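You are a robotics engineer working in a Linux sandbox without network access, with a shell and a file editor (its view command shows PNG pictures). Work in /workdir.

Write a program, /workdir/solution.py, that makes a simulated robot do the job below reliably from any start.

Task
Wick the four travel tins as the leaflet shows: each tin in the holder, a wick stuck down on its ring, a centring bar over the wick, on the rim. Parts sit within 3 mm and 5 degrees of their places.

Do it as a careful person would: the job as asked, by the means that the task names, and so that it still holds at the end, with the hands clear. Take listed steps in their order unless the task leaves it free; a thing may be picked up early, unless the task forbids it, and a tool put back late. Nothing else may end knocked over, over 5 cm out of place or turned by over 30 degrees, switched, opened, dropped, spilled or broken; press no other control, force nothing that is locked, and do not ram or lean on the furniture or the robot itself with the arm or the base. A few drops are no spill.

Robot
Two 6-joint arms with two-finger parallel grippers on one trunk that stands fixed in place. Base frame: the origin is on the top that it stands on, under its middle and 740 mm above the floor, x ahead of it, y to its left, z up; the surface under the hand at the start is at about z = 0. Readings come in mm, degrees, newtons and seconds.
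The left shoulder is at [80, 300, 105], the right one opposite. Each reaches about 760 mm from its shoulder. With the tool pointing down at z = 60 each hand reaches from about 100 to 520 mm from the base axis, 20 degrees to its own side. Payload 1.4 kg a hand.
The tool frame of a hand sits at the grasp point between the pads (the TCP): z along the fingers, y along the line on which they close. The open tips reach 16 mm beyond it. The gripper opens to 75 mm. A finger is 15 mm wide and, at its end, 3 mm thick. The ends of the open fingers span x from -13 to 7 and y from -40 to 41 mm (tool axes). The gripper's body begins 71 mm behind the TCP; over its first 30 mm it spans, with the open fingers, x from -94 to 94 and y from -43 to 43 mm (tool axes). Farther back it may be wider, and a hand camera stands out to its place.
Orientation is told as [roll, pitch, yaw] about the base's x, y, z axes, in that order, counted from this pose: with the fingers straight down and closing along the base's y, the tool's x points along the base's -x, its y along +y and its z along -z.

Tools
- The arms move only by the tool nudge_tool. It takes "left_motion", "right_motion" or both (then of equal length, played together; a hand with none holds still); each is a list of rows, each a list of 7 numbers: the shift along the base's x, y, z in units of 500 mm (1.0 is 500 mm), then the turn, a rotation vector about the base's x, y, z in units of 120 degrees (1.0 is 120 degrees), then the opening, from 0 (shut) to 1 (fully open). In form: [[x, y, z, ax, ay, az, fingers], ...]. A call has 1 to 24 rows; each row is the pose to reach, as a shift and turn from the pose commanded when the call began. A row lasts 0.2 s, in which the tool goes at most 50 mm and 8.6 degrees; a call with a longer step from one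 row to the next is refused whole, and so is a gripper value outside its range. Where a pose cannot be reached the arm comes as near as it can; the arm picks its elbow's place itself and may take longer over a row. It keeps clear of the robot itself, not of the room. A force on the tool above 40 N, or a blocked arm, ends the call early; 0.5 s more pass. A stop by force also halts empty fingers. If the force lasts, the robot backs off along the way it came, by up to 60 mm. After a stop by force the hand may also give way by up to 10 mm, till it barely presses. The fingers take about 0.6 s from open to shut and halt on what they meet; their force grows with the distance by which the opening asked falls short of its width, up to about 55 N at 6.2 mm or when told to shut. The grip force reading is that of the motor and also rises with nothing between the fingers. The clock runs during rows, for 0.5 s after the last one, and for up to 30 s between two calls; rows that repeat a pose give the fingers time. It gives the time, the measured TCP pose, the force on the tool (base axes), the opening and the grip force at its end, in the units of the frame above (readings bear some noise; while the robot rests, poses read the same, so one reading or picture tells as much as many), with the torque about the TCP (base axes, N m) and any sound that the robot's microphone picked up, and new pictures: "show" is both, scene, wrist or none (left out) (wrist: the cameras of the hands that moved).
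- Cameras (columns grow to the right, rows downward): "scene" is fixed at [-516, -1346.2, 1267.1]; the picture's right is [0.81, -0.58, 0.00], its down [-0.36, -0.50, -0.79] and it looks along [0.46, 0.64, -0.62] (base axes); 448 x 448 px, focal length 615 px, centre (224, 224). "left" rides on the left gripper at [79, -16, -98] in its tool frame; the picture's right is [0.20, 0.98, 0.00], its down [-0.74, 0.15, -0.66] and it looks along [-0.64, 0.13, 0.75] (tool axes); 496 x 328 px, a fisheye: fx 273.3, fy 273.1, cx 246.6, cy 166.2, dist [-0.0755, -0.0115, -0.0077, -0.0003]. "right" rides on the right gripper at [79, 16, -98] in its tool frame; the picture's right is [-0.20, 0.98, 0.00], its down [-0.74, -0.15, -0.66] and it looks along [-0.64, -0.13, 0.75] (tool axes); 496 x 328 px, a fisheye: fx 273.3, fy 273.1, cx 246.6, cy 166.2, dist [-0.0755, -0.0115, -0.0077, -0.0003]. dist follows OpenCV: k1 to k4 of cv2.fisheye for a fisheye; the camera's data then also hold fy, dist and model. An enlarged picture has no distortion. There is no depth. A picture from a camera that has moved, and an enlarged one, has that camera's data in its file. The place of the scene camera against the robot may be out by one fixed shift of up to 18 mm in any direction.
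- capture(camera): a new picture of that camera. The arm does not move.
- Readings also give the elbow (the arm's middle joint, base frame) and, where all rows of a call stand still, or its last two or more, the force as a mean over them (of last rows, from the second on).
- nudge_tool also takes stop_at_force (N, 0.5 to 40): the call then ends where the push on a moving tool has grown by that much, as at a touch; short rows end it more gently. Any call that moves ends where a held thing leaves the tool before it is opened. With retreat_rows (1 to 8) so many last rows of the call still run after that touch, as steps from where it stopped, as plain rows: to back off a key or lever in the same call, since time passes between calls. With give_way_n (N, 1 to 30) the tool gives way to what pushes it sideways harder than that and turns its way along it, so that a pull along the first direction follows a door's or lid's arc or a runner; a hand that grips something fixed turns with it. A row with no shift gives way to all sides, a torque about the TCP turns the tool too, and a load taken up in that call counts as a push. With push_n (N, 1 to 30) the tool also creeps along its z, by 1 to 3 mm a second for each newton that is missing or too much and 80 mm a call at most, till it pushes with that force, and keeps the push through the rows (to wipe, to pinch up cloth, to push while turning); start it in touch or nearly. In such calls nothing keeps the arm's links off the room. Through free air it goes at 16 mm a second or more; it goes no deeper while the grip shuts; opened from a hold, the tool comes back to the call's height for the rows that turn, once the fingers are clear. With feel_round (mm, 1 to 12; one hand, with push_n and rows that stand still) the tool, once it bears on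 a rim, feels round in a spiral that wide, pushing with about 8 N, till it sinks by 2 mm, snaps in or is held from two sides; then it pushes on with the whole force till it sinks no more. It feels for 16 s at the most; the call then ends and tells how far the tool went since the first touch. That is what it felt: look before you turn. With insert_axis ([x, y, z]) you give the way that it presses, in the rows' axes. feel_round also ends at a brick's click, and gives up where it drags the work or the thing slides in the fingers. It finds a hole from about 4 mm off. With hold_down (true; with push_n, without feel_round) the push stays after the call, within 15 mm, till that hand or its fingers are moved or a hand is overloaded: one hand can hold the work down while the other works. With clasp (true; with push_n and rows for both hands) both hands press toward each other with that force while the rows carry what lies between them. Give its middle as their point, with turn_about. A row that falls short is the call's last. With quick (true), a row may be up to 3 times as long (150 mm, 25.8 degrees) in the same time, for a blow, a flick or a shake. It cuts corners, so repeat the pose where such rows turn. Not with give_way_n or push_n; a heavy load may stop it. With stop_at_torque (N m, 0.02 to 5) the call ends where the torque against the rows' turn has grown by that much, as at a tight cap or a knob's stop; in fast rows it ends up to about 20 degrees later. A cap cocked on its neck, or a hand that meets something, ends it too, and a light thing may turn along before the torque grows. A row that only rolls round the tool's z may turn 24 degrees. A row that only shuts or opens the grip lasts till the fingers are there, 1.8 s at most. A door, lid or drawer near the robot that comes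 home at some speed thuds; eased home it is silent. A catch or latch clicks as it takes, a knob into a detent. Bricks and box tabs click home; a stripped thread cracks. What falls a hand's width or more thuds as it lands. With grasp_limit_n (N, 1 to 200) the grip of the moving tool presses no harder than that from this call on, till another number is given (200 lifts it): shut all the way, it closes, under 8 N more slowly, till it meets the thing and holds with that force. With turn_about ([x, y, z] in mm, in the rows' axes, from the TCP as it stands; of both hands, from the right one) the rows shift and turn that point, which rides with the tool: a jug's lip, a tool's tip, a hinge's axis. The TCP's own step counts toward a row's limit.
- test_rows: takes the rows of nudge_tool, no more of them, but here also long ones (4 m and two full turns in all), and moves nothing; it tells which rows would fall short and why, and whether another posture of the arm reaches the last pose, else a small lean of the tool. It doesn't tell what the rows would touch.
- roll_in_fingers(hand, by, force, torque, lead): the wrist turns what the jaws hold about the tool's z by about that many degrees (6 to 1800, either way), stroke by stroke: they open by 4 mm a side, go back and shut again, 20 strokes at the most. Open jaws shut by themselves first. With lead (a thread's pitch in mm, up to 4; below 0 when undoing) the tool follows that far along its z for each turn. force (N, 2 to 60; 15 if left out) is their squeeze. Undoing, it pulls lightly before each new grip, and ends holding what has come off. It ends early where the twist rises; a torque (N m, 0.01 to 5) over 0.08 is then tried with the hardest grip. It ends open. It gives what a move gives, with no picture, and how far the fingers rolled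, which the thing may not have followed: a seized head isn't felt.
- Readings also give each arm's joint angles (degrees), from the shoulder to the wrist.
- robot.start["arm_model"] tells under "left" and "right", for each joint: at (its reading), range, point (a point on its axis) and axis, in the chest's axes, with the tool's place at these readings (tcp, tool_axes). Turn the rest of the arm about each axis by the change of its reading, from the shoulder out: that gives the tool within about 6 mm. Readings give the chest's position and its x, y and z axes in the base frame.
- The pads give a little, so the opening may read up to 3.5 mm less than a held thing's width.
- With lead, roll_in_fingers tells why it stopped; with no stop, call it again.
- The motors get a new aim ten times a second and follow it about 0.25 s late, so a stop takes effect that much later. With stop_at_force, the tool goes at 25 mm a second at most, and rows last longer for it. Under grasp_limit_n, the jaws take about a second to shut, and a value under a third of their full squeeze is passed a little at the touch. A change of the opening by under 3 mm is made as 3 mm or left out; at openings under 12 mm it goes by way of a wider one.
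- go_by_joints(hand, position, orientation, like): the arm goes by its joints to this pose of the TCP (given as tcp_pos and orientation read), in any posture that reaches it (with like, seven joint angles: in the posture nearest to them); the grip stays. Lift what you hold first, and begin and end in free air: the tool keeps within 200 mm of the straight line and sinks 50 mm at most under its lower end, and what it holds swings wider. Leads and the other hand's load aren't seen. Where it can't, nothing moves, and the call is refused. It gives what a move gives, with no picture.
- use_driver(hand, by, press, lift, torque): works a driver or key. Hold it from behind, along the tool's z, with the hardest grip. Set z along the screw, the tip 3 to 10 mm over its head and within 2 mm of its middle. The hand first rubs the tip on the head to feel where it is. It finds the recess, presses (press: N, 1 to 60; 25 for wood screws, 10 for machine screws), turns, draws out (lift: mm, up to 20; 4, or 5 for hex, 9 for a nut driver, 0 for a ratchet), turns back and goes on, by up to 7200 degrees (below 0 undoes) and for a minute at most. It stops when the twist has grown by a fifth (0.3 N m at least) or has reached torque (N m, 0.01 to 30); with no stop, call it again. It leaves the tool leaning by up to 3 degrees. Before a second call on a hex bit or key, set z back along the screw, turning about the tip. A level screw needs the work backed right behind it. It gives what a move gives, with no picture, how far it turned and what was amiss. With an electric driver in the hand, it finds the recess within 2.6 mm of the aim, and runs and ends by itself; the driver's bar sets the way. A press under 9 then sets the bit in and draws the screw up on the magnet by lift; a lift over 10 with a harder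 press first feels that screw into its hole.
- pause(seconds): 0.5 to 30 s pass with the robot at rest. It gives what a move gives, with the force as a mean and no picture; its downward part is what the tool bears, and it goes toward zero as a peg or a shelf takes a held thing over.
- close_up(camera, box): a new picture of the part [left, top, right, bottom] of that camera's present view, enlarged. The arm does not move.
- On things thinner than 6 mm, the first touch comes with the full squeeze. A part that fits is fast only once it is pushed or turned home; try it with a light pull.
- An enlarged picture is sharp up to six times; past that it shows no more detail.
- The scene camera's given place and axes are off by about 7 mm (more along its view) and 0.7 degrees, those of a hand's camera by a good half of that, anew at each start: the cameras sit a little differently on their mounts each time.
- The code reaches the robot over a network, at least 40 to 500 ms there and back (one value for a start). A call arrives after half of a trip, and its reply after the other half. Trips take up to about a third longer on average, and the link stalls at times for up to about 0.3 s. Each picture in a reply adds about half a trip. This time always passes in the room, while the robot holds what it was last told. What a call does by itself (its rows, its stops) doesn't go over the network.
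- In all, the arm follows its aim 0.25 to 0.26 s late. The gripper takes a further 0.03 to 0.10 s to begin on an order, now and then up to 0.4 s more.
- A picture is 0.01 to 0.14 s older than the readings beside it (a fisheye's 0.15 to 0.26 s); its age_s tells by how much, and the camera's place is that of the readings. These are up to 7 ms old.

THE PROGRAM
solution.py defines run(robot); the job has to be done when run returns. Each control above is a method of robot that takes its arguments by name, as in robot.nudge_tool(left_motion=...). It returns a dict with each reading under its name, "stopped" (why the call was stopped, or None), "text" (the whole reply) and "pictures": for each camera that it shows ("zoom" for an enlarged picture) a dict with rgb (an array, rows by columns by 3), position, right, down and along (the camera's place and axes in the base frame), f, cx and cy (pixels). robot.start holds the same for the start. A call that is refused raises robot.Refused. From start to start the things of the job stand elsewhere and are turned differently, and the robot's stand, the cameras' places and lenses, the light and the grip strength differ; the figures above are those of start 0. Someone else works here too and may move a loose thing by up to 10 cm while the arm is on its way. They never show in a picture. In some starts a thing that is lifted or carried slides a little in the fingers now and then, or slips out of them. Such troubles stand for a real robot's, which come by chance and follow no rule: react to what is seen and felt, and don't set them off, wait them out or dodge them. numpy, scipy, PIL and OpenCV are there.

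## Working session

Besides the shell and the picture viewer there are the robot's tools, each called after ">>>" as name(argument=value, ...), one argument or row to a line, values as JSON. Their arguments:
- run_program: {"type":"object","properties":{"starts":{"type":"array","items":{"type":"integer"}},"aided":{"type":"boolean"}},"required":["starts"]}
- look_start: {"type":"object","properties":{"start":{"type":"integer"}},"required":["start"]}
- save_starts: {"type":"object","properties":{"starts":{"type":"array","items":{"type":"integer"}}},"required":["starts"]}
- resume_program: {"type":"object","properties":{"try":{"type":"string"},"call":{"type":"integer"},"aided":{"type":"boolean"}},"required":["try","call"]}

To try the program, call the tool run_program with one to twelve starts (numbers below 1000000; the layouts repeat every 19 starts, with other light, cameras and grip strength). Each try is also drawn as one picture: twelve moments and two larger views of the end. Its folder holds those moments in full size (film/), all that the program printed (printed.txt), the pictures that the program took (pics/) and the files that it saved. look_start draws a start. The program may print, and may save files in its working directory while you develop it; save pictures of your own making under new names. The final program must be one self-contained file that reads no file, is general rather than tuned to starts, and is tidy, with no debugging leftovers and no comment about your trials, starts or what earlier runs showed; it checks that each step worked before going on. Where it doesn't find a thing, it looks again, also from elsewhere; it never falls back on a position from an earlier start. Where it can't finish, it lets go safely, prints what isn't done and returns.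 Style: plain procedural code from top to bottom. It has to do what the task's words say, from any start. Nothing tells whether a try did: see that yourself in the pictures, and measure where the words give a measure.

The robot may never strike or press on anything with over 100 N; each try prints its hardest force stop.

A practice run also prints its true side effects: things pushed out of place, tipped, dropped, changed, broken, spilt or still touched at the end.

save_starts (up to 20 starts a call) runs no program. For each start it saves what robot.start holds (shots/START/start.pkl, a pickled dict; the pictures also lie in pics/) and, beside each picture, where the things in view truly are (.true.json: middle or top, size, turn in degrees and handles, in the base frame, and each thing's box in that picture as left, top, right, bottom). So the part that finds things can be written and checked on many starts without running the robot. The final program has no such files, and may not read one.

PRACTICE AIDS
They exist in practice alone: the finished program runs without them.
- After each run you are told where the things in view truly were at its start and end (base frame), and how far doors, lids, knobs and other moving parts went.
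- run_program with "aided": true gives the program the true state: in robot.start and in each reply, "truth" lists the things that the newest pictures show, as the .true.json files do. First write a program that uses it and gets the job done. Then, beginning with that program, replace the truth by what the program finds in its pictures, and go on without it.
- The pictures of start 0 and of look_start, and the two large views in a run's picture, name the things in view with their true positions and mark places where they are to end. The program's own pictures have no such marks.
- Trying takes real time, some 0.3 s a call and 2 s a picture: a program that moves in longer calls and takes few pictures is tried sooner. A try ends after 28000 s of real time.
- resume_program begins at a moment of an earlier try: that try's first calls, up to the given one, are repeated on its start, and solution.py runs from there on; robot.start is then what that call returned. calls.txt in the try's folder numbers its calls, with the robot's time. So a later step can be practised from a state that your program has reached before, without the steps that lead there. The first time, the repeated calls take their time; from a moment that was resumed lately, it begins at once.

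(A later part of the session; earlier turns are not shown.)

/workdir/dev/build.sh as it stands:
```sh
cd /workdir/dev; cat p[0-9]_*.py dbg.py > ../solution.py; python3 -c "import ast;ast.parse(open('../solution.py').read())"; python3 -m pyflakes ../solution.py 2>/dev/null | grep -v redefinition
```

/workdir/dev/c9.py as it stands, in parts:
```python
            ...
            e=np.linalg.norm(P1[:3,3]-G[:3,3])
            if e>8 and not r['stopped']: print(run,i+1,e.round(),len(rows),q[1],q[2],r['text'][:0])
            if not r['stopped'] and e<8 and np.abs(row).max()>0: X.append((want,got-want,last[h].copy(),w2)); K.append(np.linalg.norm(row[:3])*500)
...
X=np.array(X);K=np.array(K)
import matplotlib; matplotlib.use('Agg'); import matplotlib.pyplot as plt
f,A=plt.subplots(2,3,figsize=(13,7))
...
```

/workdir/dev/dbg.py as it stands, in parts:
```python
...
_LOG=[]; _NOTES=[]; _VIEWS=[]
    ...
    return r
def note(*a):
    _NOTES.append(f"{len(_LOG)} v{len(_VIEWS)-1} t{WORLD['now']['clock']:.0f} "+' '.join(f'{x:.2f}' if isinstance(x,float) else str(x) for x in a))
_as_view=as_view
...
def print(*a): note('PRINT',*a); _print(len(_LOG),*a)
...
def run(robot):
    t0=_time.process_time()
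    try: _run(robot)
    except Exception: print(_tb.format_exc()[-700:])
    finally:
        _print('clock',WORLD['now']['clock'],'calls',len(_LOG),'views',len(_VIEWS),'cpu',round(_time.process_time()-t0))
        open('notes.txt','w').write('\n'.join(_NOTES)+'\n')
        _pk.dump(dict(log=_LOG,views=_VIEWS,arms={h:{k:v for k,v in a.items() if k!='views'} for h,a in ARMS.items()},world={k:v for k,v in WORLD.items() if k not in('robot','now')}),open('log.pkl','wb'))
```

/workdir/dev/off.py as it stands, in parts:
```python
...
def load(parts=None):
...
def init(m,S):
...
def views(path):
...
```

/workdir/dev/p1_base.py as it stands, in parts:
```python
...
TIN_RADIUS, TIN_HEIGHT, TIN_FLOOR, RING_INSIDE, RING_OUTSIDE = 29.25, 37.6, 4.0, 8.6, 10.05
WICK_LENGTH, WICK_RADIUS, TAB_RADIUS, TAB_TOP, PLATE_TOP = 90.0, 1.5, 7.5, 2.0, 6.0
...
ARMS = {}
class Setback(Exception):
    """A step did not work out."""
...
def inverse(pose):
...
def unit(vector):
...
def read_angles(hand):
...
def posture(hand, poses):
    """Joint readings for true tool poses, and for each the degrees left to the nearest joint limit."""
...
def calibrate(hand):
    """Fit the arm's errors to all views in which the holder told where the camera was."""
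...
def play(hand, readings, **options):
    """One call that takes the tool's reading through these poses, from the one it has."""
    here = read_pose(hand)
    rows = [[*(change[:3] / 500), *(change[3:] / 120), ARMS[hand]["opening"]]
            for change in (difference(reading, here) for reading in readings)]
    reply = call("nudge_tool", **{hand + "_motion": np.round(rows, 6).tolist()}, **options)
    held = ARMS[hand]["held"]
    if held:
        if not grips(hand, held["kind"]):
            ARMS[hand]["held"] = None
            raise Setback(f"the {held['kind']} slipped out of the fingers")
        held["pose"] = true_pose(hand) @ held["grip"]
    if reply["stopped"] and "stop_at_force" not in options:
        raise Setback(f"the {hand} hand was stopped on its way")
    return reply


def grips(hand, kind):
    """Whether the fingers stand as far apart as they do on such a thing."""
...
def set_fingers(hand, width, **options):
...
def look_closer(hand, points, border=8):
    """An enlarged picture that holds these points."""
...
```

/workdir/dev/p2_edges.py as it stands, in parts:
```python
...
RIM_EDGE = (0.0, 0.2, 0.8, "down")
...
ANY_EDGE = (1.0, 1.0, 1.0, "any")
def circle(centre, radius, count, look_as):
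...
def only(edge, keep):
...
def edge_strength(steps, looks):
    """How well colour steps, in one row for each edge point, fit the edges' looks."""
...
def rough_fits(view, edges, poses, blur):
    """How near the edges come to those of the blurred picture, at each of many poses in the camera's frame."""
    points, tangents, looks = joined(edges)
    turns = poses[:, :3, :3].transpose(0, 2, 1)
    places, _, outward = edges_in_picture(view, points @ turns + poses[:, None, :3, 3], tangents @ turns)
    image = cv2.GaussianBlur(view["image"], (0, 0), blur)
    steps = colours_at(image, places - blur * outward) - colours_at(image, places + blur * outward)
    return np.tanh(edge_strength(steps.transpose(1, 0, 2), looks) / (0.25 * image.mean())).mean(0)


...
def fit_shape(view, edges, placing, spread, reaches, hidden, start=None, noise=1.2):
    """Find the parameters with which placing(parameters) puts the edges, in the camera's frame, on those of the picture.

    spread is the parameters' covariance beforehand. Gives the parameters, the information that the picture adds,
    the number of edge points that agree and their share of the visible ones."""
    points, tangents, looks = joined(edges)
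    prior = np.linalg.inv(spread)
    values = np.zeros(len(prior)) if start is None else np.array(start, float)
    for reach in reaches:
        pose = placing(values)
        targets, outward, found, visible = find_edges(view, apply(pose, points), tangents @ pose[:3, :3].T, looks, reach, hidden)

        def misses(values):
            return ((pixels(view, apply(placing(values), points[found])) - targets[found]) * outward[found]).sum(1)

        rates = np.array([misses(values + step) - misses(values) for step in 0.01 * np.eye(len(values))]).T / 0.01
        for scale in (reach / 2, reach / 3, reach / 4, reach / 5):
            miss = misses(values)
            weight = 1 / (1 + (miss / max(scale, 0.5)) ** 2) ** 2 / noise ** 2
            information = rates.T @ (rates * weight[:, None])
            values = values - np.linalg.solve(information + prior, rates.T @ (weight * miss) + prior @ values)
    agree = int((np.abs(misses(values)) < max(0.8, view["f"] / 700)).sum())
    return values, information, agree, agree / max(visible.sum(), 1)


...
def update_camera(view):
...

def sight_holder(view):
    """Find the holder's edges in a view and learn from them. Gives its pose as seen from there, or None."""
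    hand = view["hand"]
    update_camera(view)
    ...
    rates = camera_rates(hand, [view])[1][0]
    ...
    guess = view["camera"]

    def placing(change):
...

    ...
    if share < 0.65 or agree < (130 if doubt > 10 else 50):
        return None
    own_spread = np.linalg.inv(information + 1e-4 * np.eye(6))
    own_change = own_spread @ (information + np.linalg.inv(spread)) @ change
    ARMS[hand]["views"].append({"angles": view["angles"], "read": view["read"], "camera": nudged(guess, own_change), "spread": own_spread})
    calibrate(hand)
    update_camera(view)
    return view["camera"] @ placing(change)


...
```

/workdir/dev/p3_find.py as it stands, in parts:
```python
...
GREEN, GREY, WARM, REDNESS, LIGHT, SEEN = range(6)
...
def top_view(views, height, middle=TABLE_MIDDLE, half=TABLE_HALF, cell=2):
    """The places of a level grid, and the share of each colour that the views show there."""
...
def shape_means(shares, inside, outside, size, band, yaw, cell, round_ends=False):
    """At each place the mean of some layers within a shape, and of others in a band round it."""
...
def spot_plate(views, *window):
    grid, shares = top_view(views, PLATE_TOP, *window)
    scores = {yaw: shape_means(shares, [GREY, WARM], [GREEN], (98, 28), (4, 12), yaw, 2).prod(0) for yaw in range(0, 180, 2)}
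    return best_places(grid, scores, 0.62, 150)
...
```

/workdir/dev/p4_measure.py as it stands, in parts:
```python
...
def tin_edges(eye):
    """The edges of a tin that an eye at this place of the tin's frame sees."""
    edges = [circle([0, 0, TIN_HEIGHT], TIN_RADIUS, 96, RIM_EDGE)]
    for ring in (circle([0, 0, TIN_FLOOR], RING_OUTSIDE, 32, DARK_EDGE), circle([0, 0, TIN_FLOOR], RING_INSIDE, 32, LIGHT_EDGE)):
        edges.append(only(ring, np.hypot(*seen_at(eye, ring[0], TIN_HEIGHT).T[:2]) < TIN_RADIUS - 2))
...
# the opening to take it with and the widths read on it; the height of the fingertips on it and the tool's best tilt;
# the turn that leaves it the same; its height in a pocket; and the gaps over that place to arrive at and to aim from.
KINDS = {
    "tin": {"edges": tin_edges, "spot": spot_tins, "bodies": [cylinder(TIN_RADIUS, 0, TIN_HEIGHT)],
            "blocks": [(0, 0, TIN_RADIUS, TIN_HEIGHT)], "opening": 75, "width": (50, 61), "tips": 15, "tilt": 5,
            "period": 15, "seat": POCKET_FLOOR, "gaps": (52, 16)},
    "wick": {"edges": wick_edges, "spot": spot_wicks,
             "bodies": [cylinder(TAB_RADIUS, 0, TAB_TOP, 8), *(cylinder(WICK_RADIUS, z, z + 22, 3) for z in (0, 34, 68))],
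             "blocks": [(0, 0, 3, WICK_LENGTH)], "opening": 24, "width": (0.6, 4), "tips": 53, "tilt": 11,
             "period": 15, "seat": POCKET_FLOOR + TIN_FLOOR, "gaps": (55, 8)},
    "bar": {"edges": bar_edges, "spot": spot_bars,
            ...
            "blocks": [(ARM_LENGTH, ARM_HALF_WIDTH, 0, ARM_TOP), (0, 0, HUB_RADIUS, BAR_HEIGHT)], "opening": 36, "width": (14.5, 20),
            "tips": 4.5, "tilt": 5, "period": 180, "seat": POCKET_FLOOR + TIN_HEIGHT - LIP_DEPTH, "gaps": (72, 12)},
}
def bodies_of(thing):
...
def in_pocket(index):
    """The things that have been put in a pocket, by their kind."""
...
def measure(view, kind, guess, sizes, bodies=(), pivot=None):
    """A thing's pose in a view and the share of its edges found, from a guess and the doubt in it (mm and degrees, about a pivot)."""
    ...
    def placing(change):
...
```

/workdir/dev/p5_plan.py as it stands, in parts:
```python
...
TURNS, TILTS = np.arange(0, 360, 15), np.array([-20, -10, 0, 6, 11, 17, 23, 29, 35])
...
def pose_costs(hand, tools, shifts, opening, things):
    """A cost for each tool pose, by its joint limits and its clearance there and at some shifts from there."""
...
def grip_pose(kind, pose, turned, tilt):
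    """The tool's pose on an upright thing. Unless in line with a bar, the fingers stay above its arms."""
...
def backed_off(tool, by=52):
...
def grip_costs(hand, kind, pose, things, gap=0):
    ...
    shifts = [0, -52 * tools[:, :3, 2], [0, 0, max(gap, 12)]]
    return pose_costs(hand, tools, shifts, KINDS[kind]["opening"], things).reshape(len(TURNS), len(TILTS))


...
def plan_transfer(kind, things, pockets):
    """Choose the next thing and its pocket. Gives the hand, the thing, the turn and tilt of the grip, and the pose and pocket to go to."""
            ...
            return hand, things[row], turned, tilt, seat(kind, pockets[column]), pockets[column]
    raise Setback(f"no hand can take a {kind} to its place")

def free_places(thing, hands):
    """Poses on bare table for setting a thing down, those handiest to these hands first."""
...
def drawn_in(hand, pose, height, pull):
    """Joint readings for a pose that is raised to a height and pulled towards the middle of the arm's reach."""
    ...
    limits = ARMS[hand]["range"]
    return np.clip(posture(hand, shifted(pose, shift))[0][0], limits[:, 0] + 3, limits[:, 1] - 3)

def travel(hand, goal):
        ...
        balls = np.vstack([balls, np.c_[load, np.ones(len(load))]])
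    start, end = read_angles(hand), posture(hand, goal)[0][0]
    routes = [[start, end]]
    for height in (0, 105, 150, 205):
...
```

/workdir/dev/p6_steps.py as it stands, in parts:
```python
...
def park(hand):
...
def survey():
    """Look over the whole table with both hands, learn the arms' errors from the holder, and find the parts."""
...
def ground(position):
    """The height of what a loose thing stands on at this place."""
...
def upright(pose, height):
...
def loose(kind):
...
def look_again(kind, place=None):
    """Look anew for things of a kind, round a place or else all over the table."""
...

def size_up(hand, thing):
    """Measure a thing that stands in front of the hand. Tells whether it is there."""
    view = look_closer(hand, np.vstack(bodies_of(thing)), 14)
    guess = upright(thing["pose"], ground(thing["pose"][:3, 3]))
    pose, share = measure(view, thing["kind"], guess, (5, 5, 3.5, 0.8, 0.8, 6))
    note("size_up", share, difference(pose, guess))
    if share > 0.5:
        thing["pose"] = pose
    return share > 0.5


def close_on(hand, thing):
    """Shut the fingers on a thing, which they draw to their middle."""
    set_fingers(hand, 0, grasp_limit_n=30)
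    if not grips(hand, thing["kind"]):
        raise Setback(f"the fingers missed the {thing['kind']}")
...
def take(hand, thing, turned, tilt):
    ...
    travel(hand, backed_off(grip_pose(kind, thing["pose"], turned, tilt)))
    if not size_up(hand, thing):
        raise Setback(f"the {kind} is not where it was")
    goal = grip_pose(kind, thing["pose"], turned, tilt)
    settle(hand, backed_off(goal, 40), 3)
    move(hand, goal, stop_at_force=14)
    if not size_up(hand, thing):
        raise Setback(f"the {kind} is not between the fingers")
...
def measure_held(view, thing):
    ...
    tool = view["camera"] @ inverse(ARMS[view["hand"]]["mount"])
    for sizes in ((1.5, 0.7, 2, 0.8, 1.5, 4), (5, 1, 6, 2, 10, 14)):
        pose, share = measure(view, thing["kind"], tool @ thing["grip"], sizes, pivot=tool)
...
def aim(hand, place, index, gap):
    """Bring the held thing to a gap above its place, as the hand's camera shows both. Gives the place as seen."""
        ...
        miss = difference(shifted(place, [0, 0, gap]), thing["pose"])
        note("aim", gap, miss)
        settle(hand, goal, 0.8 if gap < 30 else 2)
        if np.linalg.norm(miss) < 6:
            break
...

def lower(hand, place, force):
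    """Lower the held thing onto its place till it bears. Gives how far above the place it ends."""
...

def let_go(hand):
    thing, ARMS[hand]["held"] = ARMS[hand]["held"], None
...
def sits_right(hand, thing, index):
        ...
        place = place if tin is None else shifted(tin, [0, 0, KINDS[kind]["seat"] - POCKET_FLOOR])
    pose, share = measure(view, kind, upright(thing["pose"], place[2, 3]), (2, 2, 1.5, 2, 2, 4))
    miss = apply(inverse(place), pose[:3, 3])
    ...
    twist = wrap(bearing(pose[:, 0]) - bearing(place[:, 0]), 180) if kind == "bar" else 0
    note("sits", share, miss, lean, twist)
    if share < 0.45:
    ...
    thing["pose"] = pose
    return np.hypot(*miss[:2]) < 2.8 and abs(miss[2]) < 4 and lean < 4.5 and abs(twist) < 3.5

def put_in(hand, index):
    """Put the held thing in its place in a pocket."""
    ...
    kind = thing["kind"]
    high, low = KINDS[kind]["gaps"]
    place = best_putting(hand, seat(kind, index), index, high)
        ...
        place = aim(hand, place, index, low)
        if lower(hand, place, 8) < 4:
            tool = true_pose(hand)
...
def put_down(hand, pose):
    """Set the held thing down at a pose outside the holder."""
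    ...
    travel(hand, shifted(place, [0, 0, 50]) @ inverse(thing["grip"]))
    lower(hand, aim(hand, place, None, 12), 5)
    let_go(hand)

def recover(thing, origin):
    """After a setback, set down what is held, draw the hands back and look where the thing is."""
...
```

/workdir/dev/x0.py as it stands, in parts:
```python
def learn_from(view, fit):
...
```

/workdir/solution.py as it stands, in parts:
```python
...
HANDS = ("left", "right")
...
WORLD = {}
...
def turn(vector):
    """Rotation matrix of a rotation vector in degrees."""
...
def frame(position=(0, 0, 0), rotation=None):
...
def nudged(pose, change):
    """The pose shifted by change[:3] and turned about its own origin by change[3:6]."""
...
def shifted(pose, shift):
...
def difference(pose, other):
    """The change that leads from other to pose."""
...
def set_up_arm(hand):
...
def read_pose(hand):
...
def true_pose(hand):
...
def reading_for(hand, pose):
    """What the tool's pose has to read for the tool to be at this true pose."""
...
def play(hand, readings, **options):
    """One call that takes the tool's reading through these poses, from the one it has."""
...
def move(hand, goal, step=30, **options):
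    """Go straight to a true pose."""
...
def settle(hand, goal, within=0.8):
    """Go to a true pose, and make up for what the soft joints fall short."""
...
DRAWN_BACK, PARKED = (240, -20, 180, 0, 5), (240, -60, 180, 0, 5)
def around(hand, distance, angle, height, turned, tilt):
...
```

```bash
cd /workdir/dev; python3 - <<'E'
s=open('c9.py').read()
s=s[:s.index('import matplotlib')].replace("if e>8 and not r['stopped']: print","if 0: print")+'''
for j in range(6):
    k=(K<25)&(X[:,2,j]!=0); s=X[k,2,j]; w=X[k,0,j]*s; e=X[k,1,j]*s; o=''
    for lo,hi in ((-9,-1),(-1,-.5),(-.5,-.25),(-.25,-.1),(-.1,0),(0,.1),(.1,.25),(.25,.5),(.5,9)):
        b=(w>lo)&(w<=hi); o+=f' {e[b].mean():+.2f}/{e[b].std():.2f}({b.sum()})' if b.sum()>2 else ' -'
    print(j,o)
'''
open('c9.py','w').write(s)
E
python3 c9.py 013_start1 013_start4 013_start10; grep -B6 -A5 "^17[01] " ../runs/013_start10/notes.txt | cut -c1-120; python3 show.py 013_start1 50 51 53 013_start10 43 65 66
```

```text
0  - -0.01/0.20(16) -0.00/0.16(26) +0.04/0.14(33) +0.01/0.09(61) +0.02/0.14(22) +0.03/0.12(27) -0.01/0.18(18) +0.02/0.15(56)
1  +0.23/0.20(5) +0.15/0.27(24) +0.14/0.20(21) +0.09/0.23(17) +0.02/0.22(57) -0.04/0.16(15) +0.08/0.22(24) +0.01/0.19(30) +0.03/0.30(71)
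2  +0.19/0.55(29) +0.13/0.37(24) +0.01/0.26(27) -0.05/0.25(20) -0.05/0.35(52) +0.09/0.21(15) +0.03/0.33(12) +0.01/0.27(12) -0.01/0.45(73)
3  +0.33/0.33(38) +0.10/0.23(6) +0.06/0.20(21) +0.11/0.35(20) +0.06/0.22(49) +0.02/0.15(17) -0.03/0.23(20) +0.01/0.21(35) -0.03/0.37(58)
4  +0.22/0.11(7) +0.12/0.23(4) +0.10/0.22(24) +0.10/0.09(28) +0.02/0.19(60) +0.05/0.11(22) +0.00/0.19(43) -0.02/0.23(25) -0.06/0.26(19)
5  +0.20/0.19(20) +0.19/0.16(9) +0.14/0.13(31) +0.10/0.18(21) +0.02/0.15(53) +0.06/0.17(24) +0.02/0.19(24) +0.08/0.22(15) -0.03/0.23(38)
```

View /workdir/pics/z.png

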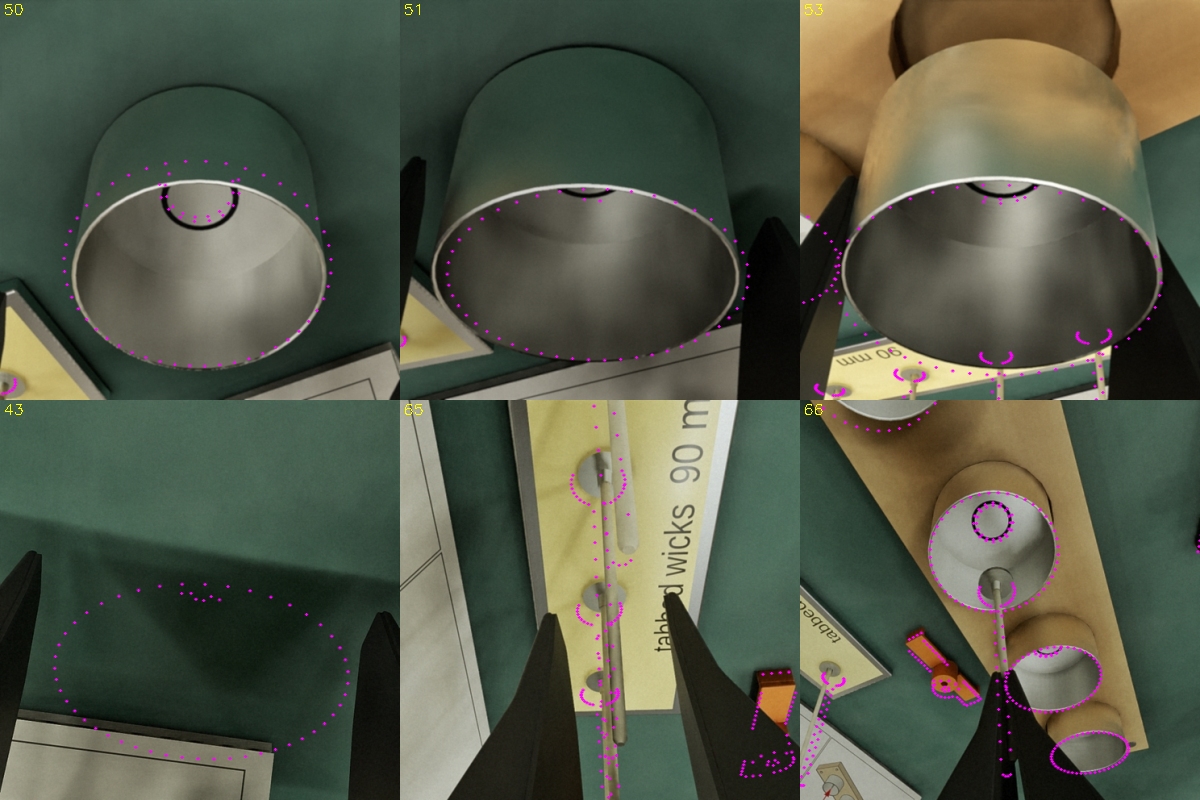

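```bash
cd /workdir/dev; cat > x2.py <<'E'

def run(robot):
    WORLD.update(robot=robot, now=robot.start, things=[], plate=frame([0, 0, -1000]))
    for h in HANDS: set_up_arm(h)
    for h in HANDS: move(h, around(h, *DRAWN_BACK))
    h='right'; rng=np.random.default_rng(1); R={}
    for rad,ang,tu in ((270,-10,0),(340,-20,-30),(400,-30,20)):
        g=around(h,rad,ang,110,tu,14); ax=turn([0,0,-ang])
        for rep in range(3):
          for mode in ('one','steps','ramp','slow'):
            move(h,shifted(g,[0,0,50])); move(h,shifted(g,[*rng.normal(size=2),9]),stop_at_force=8)
            if mode=='one':
                settle(h,shifted(g,[0,0,8])); move(h,shifted(g,[0,0,-1]),stop_at_force=8)
            if mode=='steps':
                for z in (7,5,3,1,-1): move(h,shifted(g,[0,0,z]))
            if mode=='ramp':
                for z in (7,5,3,1,-1):
                    a=read_pose(h); d=difference(reading_for(h,shifted(g,[0,0,z])),a); play(h,[nudged(a,d*k/4) for k in (1,2,3,4)])
            if mode=='slow':
                settle(h,shifted(g,[0,0,8])); move(h,shifted(g,[0,0,-1]),step=1)
            R.setdefault(mode,[]).append(ax@difference(true_pose(h),shifted(g,[0,0,-1]))[:3])
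    np.set_printoptions(suppress=True,precision=2)
    for k,v in R.items(): print(k,np.mean(v,0),np.std(v,0),np.linalg.norm(np.array(v)[:,:2],axis=1).max().round(1))
E
cat p[0-9]_*.py x2.py > ../solution.py
```

```text
(no output)
```

>>> run_program(
  starts=[1,4,10],
)

```text
start 1: the program ran to its end; ended at 273 s after 218 calls; force stops 0; side effects: none; picture: runs/014_start1/film.png
truly, at the start (base frame, mm): travel tin middle [203.0, -156.0, 19.0], turned -9.0 degrees; tabbed wick middle [472.0, 15.0, 51.0], turned 82.0 degrees; centring bar middle [419.0, -464.0, 11.0], turned -137.0 degrees; travel tin middle [443.0, 111.0, 19.0], turned -106.0 degrees; tabbed wick middle [465.0, -32.0, 51.0], turned 82.0 degrees; centring bar middle [446.0, -230.0, 11.0], turned -168.0 degrees; travel tin middle [218.0, 61.0, 19.0], turned -129.0 degrees; tabbed wick middle [457.0, -80.0, 51.0], turned 82.0 degrees; centring bar middle [217.0, -370.0, 11.0], turned -27.0 degrees; travel tin middle [402.0, 245.0, 19.0], turned -31.0 degrees; tabbed wick middle [450.0, -127.0, 51.0], turned 82.0 degrees; centring bar middle [360.0, -341.0, 11.0], turned -31.0 degrees; wick plate middle [456.0, -55.0, 3.0], turned -98.0 degrees; wick spool middle [630.0, 425.0, 40.0], turned 90.0 degrees; leaflet middle [619.0, -75.0, 133.0], turned -90.0 degrees; lid carton middle [630.0, -555.0, 40.0], turned -97.0 degrees
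truly, at the end (base frame, mm): travel tin middle [203.0, -156.0, 19.0], turned -9.0 degrees; tabbed wick middle [472.0, 15.0, 51.0], turned 82.0 degrees; centring bar middle [419.0, -464.0, 11.0], turned -137.0 degrees; travel tin middle [443.0, 111.0, 19.0], turned -106.0 degrees; tabbed wick middle [465.0, -32.0, 51.0], turned 82.0 degrees; centring bar middle [446.0, -230.0, 11.0], turned -168.0 degrees; travel tin middle [218.0, 61.0, 19.0], turned -129.0 degrees; tabbed wick middle [457.0, -80.0, 51.0], turned 82.0 degrees; centring bar middle [217.0, -370.0, 11.0], turned -27.0 degrees; travel tin middle [402.0, 245.0, 19.0], turned -31.0 degrees; tabbed wick middle [450.0, -127.0, 51.0], turned 82.0 degrees; centring bar middle [360.0, -341.0, 11.0], turned -31.0 degrees; lid carton middle [630.0, -555.0, 40.0], turned -97.0 degrees; wick spool middle [630.0, 425.0, 40.0], turned 90.0 degrees
one [-0.42 -0.04  0.58] [0.92 0.57 0.75] 2.1
steps [-0.11 -0.03  0.03] [0.29 0.3  0.59] 0.7
ramp [-0.16  0.11  0.44] [0.76 0.69 0.79] 1.9
slow [-0.09 -0.06  0.54] [1.08 0.32 1.42] 2.2

start 4: the program ran to its end; ended at 285 s after 207 calls; force stops 0; side effects: none; picture: runs/014_start4/film.png
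truly, at the start (base frame, mm): travel tin middle [325.0, 254.0, 19.0], turned 13.0 degrees; tabbed wick middle [446.0, -116.0, 51.0], turned 93.0 degrees; centring bar middle [349.0, -421.0, 11.0], turned 179.0 degrees; travel tin middle [471.0, 48.0, 19.0], turned -101.0 degrees; tabbed wick middle [449.0, -164.0, 51.0], turned 93.0 degrees; centring bar middle [538.0, -472.0, 11.0], turned 14.0 degrees; travel tin middle [337.0, 78.0, 19.0], turned -131.0 degrees; tabbed wick middle [451.0, -212.0, 51.0], turned 93.0 degrees; centring bar middle [475.0, -449.0, 11.0], turned 93.0 degrees; travel tin middle [213.0, -37.0, 19.0], turned -79.0 degrees; tabbed wick middle [454.0, -260.0, 51.0], turned 93.0 degrees; centring bar middle [352.0, -519.0, 11.0], turned 15.0 degrees; wick plate middle [445.0, -188.0, 3.0], turned -87.0 degrees; leaflet middle [619.0, -175.0, 133.0], turned -90.0 degrees; wick spool middle [630.0, 325.0, 40.0], turned 90.0 degrees; lid carton middle [630.0, -655.0, 40.0], turned -97.0 degrees
truly, at the end (base frame, mm): travel tin middle [325.0, 254.0, 19.0], turned 13.0 degrees; tabbed wick middle [446.0, -116.0, 51.0], turned 93.0 degrees; centring bar middle [349.0, -421.0, 11.0], turned 179.0 degrees; travel tin middle [471.0, 48.0, 19.0], turned -101.0 degrees; tabbed wick middle [449.0, -164.0, 51.0], turned 93.0 degrees; centring bar middle [538.0, -472.0, 11.0], turned 14.0 degrees; travel tin middle [337.0, 78.0, 19.0], turned -131.0 degrees; tabbed wick middle [451.0, -212.0, 51.0], turned 93.0 degrees; centring bar middle [475.0, -449.0, 11.0], turned 93.0 degrees; travel tin middle [213.0, -37.0, 19.0], turned -79.0 degrees; tabbed wick middle [454.0, -260.0, 51.0], turned 93.0 degrees; centring bar middle [352.0, -519.0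, 11.0], turned 15.0 degrees; lid carton middle [630.0, -655.0, 40.0], turned -97.0 degrees; wick plate middle [445.0, -188.0, 3.0], turned -87.0 degrees; wick spool middle [630.0, 325.0, 40.0], turned 90.0 degrees; leaflet middle [619.0, -175.0, 133.0], turned -90.0 degrees
one [0.12 0.15 0.23] [0.32 0.41 0.73] 1.1
steps [-0.23 -0.29 -0.1 ] [0.34 0.36 0.49] 1.2
ramp [ 0.13 -0.11  0.09] [0.24 0.47 0.64] 1.1
slow [-0.24 -0.15 -0.  ] [0.52 0.35 0.87] 1.2

start 10: the program ran to its end; ended at 270 s after 211 calls; force stops 0; side effects: none; picture: runs/014_start10/film.png
truly, at the start (base frame, mm): travel tin middle [143.0, 488.0, 19.0], turned -33.0 degrees; tabbed wick middle [371.0, 129.0, 51.0], turned 93.0 degrees; centring bar middle [111.0, 111.0, 11.0], turned -103.0 degrees; travel tin middle [3.0, 136.0, 19.0], turned -116.0 degrees; tabbed wick middle [374.0, 81.0, 51.0], turned 93.0 degrees; centring bar middle [344.0, -223.0, 11.0], turned -55.0 degrees; travel tin middle [345.0, 293.0, 19.0], turned -56.0 degrees; tabbed wick middle [376.0, 33.0, 51.0], turned 93.0 degrees; centring bar middle [295.0, 165.0, 11.0], turned 98.0 degrees; travel tin middle [288.0, 498.0, 19.0], turned 168.0 degrees; tabbed wick middle [379.0, -15.0, 51.0], turned 93.0 degrees; centring bar middle [356.0, -131.0, 11.0], turned -39.0 degrees; lid carton middle [530.0, -355.0, 40.0], turned -97.0 degrees; leaflet middle [519.0, 125.0, 133.0], turned -90.0 degrees; wick plate middle [370.0, 57.0, 3.0], turned -87.0 degrees; wick spool middle [530.0, 625.0, 40.0], turned 90.0 degrees
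truly, at the end (base frame, mm): travel tin middle [143.0, 488.0, 19.0], turned -33.0 degrees; tabbed wick middle [371.0, 129.0, 51.0], turned 93.0 degrees; centring bar middle [111.0, 111.0, 11.0], turned -103.0 degrees; travel tin middle [3.0, 136.0, 19.0], turned -116.0 degrees; tabbed wick middle [374.0, 81.0, 51.0], turned 93.0 degrees; centring bar middle [344.0, -223.0, 11.0], turned -55.0 degrees; travel tin middle [345.0, 293.0, 19.0], turned -56.0 degrees; tabbed wick middle [376.0, 33.0, 51.0], turned 93.0 degrees; centring bar middle [295.0, 165.0, 11.0], turned 98.0 degrees; travel tin middle [288.0, 498.0, 19.0], turned 168.0 degrees; tabbed wick middle [379.0, -15.0, 51.0], turned 93.0 degrees; centring bar middle [356.0, -131.0, 11.0], turned -39.0 degrees; lid carton middle [530.0, -355.0, 40.0], turned -97.0 degrees; leaflet middle [519.0, 125.0, 133.0], turned -90.0 degrees; wick spool middle [530.0, 625.0, 40.0], turned 90.0 degrees; wick plate middle [370.0, 57.0, 3.0], turned -87.0 degrees
one [ 0.24  0.08 -0.2 ] [0.7  0.51 0.83] 2.1
steps [0.29 0.03 0.38] [0.59 0.47 0.52] 1.4
ramp [-0.27  0.06  0.25] [0.65 0.28 0.81] 1.5
slow [-0.52 -0.31  0.5 ] [0.81 0.9  0.76] 2.5
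```

```bash
cd /workdir/dev; ls ../runs/013_start1; python3 - <<'E'
def sub(f,*pairs):
    s=open(f).read()
    for a,b in zip(pairs[::2],pairs[1::2]):
        assert s.count(a)==1,(f,a,s.count(a)); s=s.replace(a,b)
    open(f,'w').write(s)
open('sub.py','w').write('''def sub(f,*pairs):
    s=open(f).read()
    for a,b in zip(pairs[::2],pairs[1::2]):
        assert s.count(a)==1,(f,a,s.count(a)); s=s.replace(a,b)
    open(f,'w').write(s)
def between(f,a,b,new):
    s=open(f).read(); i=s.index(a); j=s.index(b,i+1) if b else len(s); open(f,'w').write(s[:i]+new+s[j:])
''')
from sub import between
sub('p1_base.py','''        if not grips(hand, held["kind"]):
            ARMS[hand]["held"] = None
            raise Setback(f"the {held['kind']} slipped out of the fingers")
        held["pose"] = true_pose(hand) @ held["grip"]
''','''        held["pose"] = true_pose(hand) @ held["grip"]
        if not grips(hand, held["kind"]):
            ARMS[hand]["held"] = None
            raise Setback(f"the {held['kind']} slipped out of the fingers")
''')
sub('p2_edges.py','np.tanh(edge_strength(steps.transpose(1, 0, 2), looks) /','np.tanh(abs(edge_strength(steps.transpose(1, 0, 2), looks)) /',
'''max(0.8, view["f"] / 700)''','''max(0.8, 0.3 * view["f"] / np.linalg.norm(placing(values)[:3, 3]))''',
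'''    ARMS[hand]["views"].append({"angles": view["angles"], "read": view["read"], "camera": nudged(guess, own_change), "spread": own_spread})
    calibrate(hand)
    update_camera(view)
''','''    learn_from(view, own_change, own_spread)
''',
'''def sight_holder(view):''','''def learn_from(view, change, spread):
    """Learn the arm's errors from a view whose camera was found off by a change, with this covariance."""
    sighting = {"angles": view["angles"], "read": view["read"], "camera": nudged(view["camera"], change), "spread": spread}
    ARMS[view["hand"]]["views"].append(sighting)
    calibrate(view["hand"])
    update_camera(view)


def sight_holder(view):''')
sub('p4_measure.py','''    edges = [circle([0, 0, TIN_HEIGHT], TIN_RADIUS, 96, RIM_EDGE)]
''','''    rim = circle([0, 0, TIN_HEIGHT], TIN_RADIUS, 96, RIM_EDGE)
    far = unit(rim[0][:, :2]) @ unit(eye[:2]) < -0.7
    edges = [only(rim, ~far), (*only(rim, far)[:2], ANY_EDGE)]
''','"gaps": (52, 16)','"gaps": (52, 17, 9)','"gaps": (55, 8)','"gaps": (55, 8, 0)','"gaps": (72, 12)','"gaps": (72, 13, 5)',
'and the gaps over that place to arrive at and to aim from.','and the gaps over that place to arrive at, to aim from and to be in by.')
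sub('p5_plan.py','''    return pose_costs(hand, tools, shifts, KINDS[kind]["opening"], things).reshape(len(TURNS), len(TILTS))
''','''    costs = pose_costs(hand, tools, shifts, KINDS[kind]["opening"], things)
    for neighbour in (thing for thing in things if thing["kind"] == kind == "wick"):
        x, y, _ = (inverse_all(tools) @ neighbour["pose"][:, 3])[:, :3].T
        costs += 25 * ((x > 0) & (x < 70) & (abs(y) < 20))
    return costs.reshape(len(TURNS), len(TILTS))
'''.replace('''        x, y, _ = (inverse_all(tools) @ neighbour["pose"][:, 3])[:, :3].T
        costs += 25 * ((x > 0) & (x < 70) & (abs(y) < 20))
''','''        apart = neighbour["pose"][:3, 3] - pose[:3, 3]
        costs += 25 * ((abs(tools[:, :3, 1] @ apart) < 20) & (np.linalg.norm(apart) < 70))
'''),
'''    start, end = read_angles(hand), posture(hand, goal)[0][0]
    routes''','''    start, end = read_angles(hand), drawn_in(hand, goal, 0, 0)
    routes''','limits[:, 0] + 3, limits[:, 1] - 3)','limits[:, 0] + 2.5, limits[:, 1] - 2.5)')
between('p6_steps.py','def size_up','def close_on','''def size_up(hand, thing):
    """Measure a thing that stands in front of the hand, and learn from its height. Tells whether it is there."""
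    view = look_closer(hand, np.vstack(bodies_of(thing)), 16)
    guess = upright(thing["pose"], ground(thing["pose"][:3, 3]))
    pose, share = measure(view, thing["kind"], guess, (5, 5, 3.5, 0.6, 0.6, 6))
    note("size_up", share, difference(pose, guess))
    if share < 0.5:
        return False
    seen = inverse(view["camera"]) @ pose
    learn_from(view, np.array([0, 0, guess[2, 3] - pose[2, 3], 0, 0, 0]), np.diag([1e5, 1e5, 3, 1e5, 1e5, 1e5]))
    thing["pose"] = view["camera"] @ seen
    return True


''')
sub('p6_steps.py','((1.5, 0.7, 2, 0.8, 1.5, 4), (5, 1, 6, 2, 10, 14))','((1.5, 0.7, 2, 0.8, 1, 6), (5, 1, 6, 2, 10, 14))',
'''        note("aim", gap, miss)
        settle(hand, goal, 0.8 if gap < 30 else 2)
''','''        note("aim", gap, miss, dict(kind=kind, pose=thing["pose"], place=place, camera=view["camera"]))
        settle(hand, goal, 2)
''')
between('p6_steps.py','def lower','def let_go','''def lower(hand, place, gaps, force):
    """Ease the held thing down through these gaps, then on till it bears. Gives how far above the place it ends."""
    thing = ARMS[hand]["held"]
    for gap in gaps:
        move(hand, shifted(place, [0, 0, gap]) @ inverse(thing["grip"]))
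    note("crept", difference(thing["pose"], place))
    for beyond in (4, 6, 8):
        reply = move(hand, shifted(place, [0, 0, -beyond]) @ inverse(thing["grip"]), stop_at_force=force)
        height = thing["pose"][2, 3] - place[2, 3]
        note("lower", bool(reply["stopped"]), difference(thing["pose"], place), reply[hand + "_wrist_force"])
        if reply["stopped"] and (height < 3.5 or beyond > 4):
            break
    return height


''')
sub('p6_steps.py','high, low = KINDS','high, low, entry = KINDS','if lower(hand, place, 8) < 4:','if lower(hand, place, range(low - 2, entry - 1, -2), 8) < 4:',
'lower(hand, aim(hand, place, None, 12), 5)','lower(hand, aim(hand, place, None, 12), [], 5)',
'upright(thing["pose"], place[2, 3]), (2, 2, 1.5, 2, 2, 4))','upright(thing["pose"], place[2, 3]), (2, 2, 1.5 if kind == "tin" else 0.3, 2, 2, 6))',
'note("sits", share, miss, lean, twist)','note("sits", share, miss, lean, twist, dict(kind=kind, pose=pose, place=place, camera=view["camera"]))',
'np.hypot(*miss[:2]) < 2.8','np.hypot(*miss[:2]) < 2.3')
between('p6_steps.py','def recover',None,'''def free_hands(origin):
    """Set down what is held, a wick where it came from, and draw the fingers back from the work."""
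    for hand in HANDS:
        thing = ARMS[hand]["held"]
        if thing:
            put_down(hand, origin if thing["kind"] == "wick" else (free_places(thing, [hand]) + [origin])[0])
        elif ARMS[hand]["opening"] == 0:
            set_fingers(hand, WORLD["now"][hand + "_opening"] + 30)


def fill_pockets(kind, after):
    """Put a thing of this kind in each pocket that has had the kinds before it."""
    searches = 0
    for _ in range(14):
        pockets = [index for index in range(4) if set(in_pocket(index)) == set(after)]
        plan = plan_transfer(kind, loose(kind), pockets) if pockets and loose(kind) else None
        if plan is None:
            if not pockets or searches == 2:
                return
            searches += 1
            look_again(kind)
            continue
        hand, thing, turned, tilt, pose, index = plan
        note("PLAN", kind, hand, thing["pose"][:2, 3], turned, tilt, pose[:2, 3], index)
        origin = thing["pose"]
        try:
            take(hand, thing, turned, tilt)
            if index is None:
                put_down(hand, pose)
            else:
                put_in(hand, index)
        except Setback as setback:
            print(f"Trying again: {setback}.")
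            thing.update(pocket=None, failures=thing["failures"] + 1)
            free_hands(origin)
            look_again(kind, thing["pose"][:3, 3])


def run(robot):
    WORLD.update(robot=robot, now=robot.start, things=[], plate=frame([0, 0, -1000]))
    for hand in HANDS:
        set_up_arm(hand)
    survey()
    note("STOCK", [len(loose(kind)) for kind in KINDS])
    kinds = list(KINDS)
    for step, kind in enumerate(kinds):
        fill_pockets(kind, kinds[:step])
    for hand in HANDS:
        park(hand)
''')
sub('p5_plan.py','''    raise Setback(f"no hand can take a {kind} to its place")''','''    return None''')
sub('p6_steps.py','''    if not size_up(hand, thing):
        raise Setback(f"the {kind} is not between the fingers")
    goal = grip_pose(kind, thing["pose"], turned, tilt)
    if np.linalg.norm(goal[:3, 3] - true_pose(hand)[:3, 3]) > 9:
        raise Setback(f"the fingers did not get round the {kind}")
''','''    there = size_up(hand, thing)
    goal = grip_pose(kind, thing["pose"], turned, tilt)
    if not there or np.linalg.norm(goal[:3, 3] - true_pose(hand)[:3, 3]) > 9:
        move(hand, backed_off(true_pose(hand), 45))
        raise Setback(f"the {kind} is not between the fingers")
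''')
sub('dbg.py','''def note(*a):
''','''_RECS=[]
def note(*a):
    if isinstance(a[-1],dict): _RECS.append(dict(a[-1],tag=a[0],args=a[1:-1],n=len(_LOG),v=len(_VIEWS)-1,truth=_LOG[-1][2].get('truth'))); a=a[:-1]
''','dict(log=_LOG,','dict(log=_LOG,recs=_RECS,')
E
python3 c7.py tin 013_start1 013_start4 013_start10 | tail -12; cat > c10.py <<'E'
from off import *
import cProfile,pstats
m=load(); S=10
init(m,S); V=views(f'../runs/012_start{S}')['views']; it=iter(V)
m.look=lambda h: next(it); m.move=m.swing=m.set_fingers=lambda *a,**k:None
cProfile.run('m.survey()','/tmp/prof'); pstats.Stats('/tmp/prof').sort_stats('cumtime').print_stats(14)
E
python3 c10.py | cut -c1-110 | tail -18; sh build.sh
```

```text
calls.txt
film
film.png
log.pkl
notes.txt
pics
printed.txt
solution.py
t1 v51 size_up 0.64 0.76 [-3.4 -0.1 -1.7  0.4  0.6 -0. ] 0.2
t1 v55 held 0.81 0.79 [ 2.1 -1.6 -2.6 -0.  -0.2 -0.6] 0.1
t4 v45 held 0.85 0.79 [-0.8 -0.5  1.3  0.  -0.  -0.1] 0.1
10 v43 size_up 0.0 0 [-9.9 -3.   1.   0.   0.  -0. ] 0.2
10 v57 size_up 0.66 0.79 [ 1.1 -0.   2.2 -0.7  0.7  0. ] 0.2
62 [-0.01  0.01  0.03 -0.05] [0.01 0.11 0.07 0.06]

   ncalls  tottime  percall  cumtime  percall filename:lineno(function)
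        1    0.000    0.000   28.288   28.288 {built-in method builtins.exec}
        1    0.000    0.000   28.288   28.288 <string>:1(<module>)
        1    0.002    0.002   28.288   28.288 sol:1078(survey)
        3    0.008    0.003   20.667    6.889 sol:1133(take_stock)
      213    0.199    0.001   15.307    0.072 sol:686(shape_means)
     1278    0.680    0.001   14.871    0.012 sol:692(<genexpr>)
      852   13.956    0.016   13.956    0.016 {filter2D}
        1    0.004    0.004   13.815   13.815 sol:720(spot_plate)
        6    1.629    0.272    6.843    1.141 sol:650(top_view)
       12    0.004    0.000    5.015    0.418 sol:574(sight_holder)
        1    0.023    0.023    3.790    3.790 sol:710(spot_bars)
       64    0.054    0.001    3.684    0.058 sol:523(fit_shape)
      475    0.175    0.000    2.741    0.006 sol:503(find_edges)
     9722    1.379    0.000    2.238    0.000 sol:339(pixels)
```

```bash
cd /workdir/dev; python3 - <<'E'
from sub import *
sub('p3_find.py','''    grid, shares = top_view(views, PLATE_TOP, *window)
    scores = {yaw: shape_means(shares, [GREY, WARM], [GREEN], (98, 28), (4, 12), yaw, 2).prod(0) for yaw in range(0, 180, 2)}''',
'''    grid, shares = top_view(views, PLATE_TOP, *window, cell=4)
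    scores = {yaw: shape_means(shares, [GREY, WARM], [GREEN], (98, 28), (4, 12), yaw, 4).prod(0) for yaw in range(0, 180, 3)}''')
E
sh build.sh
```

```text
(no output)
```

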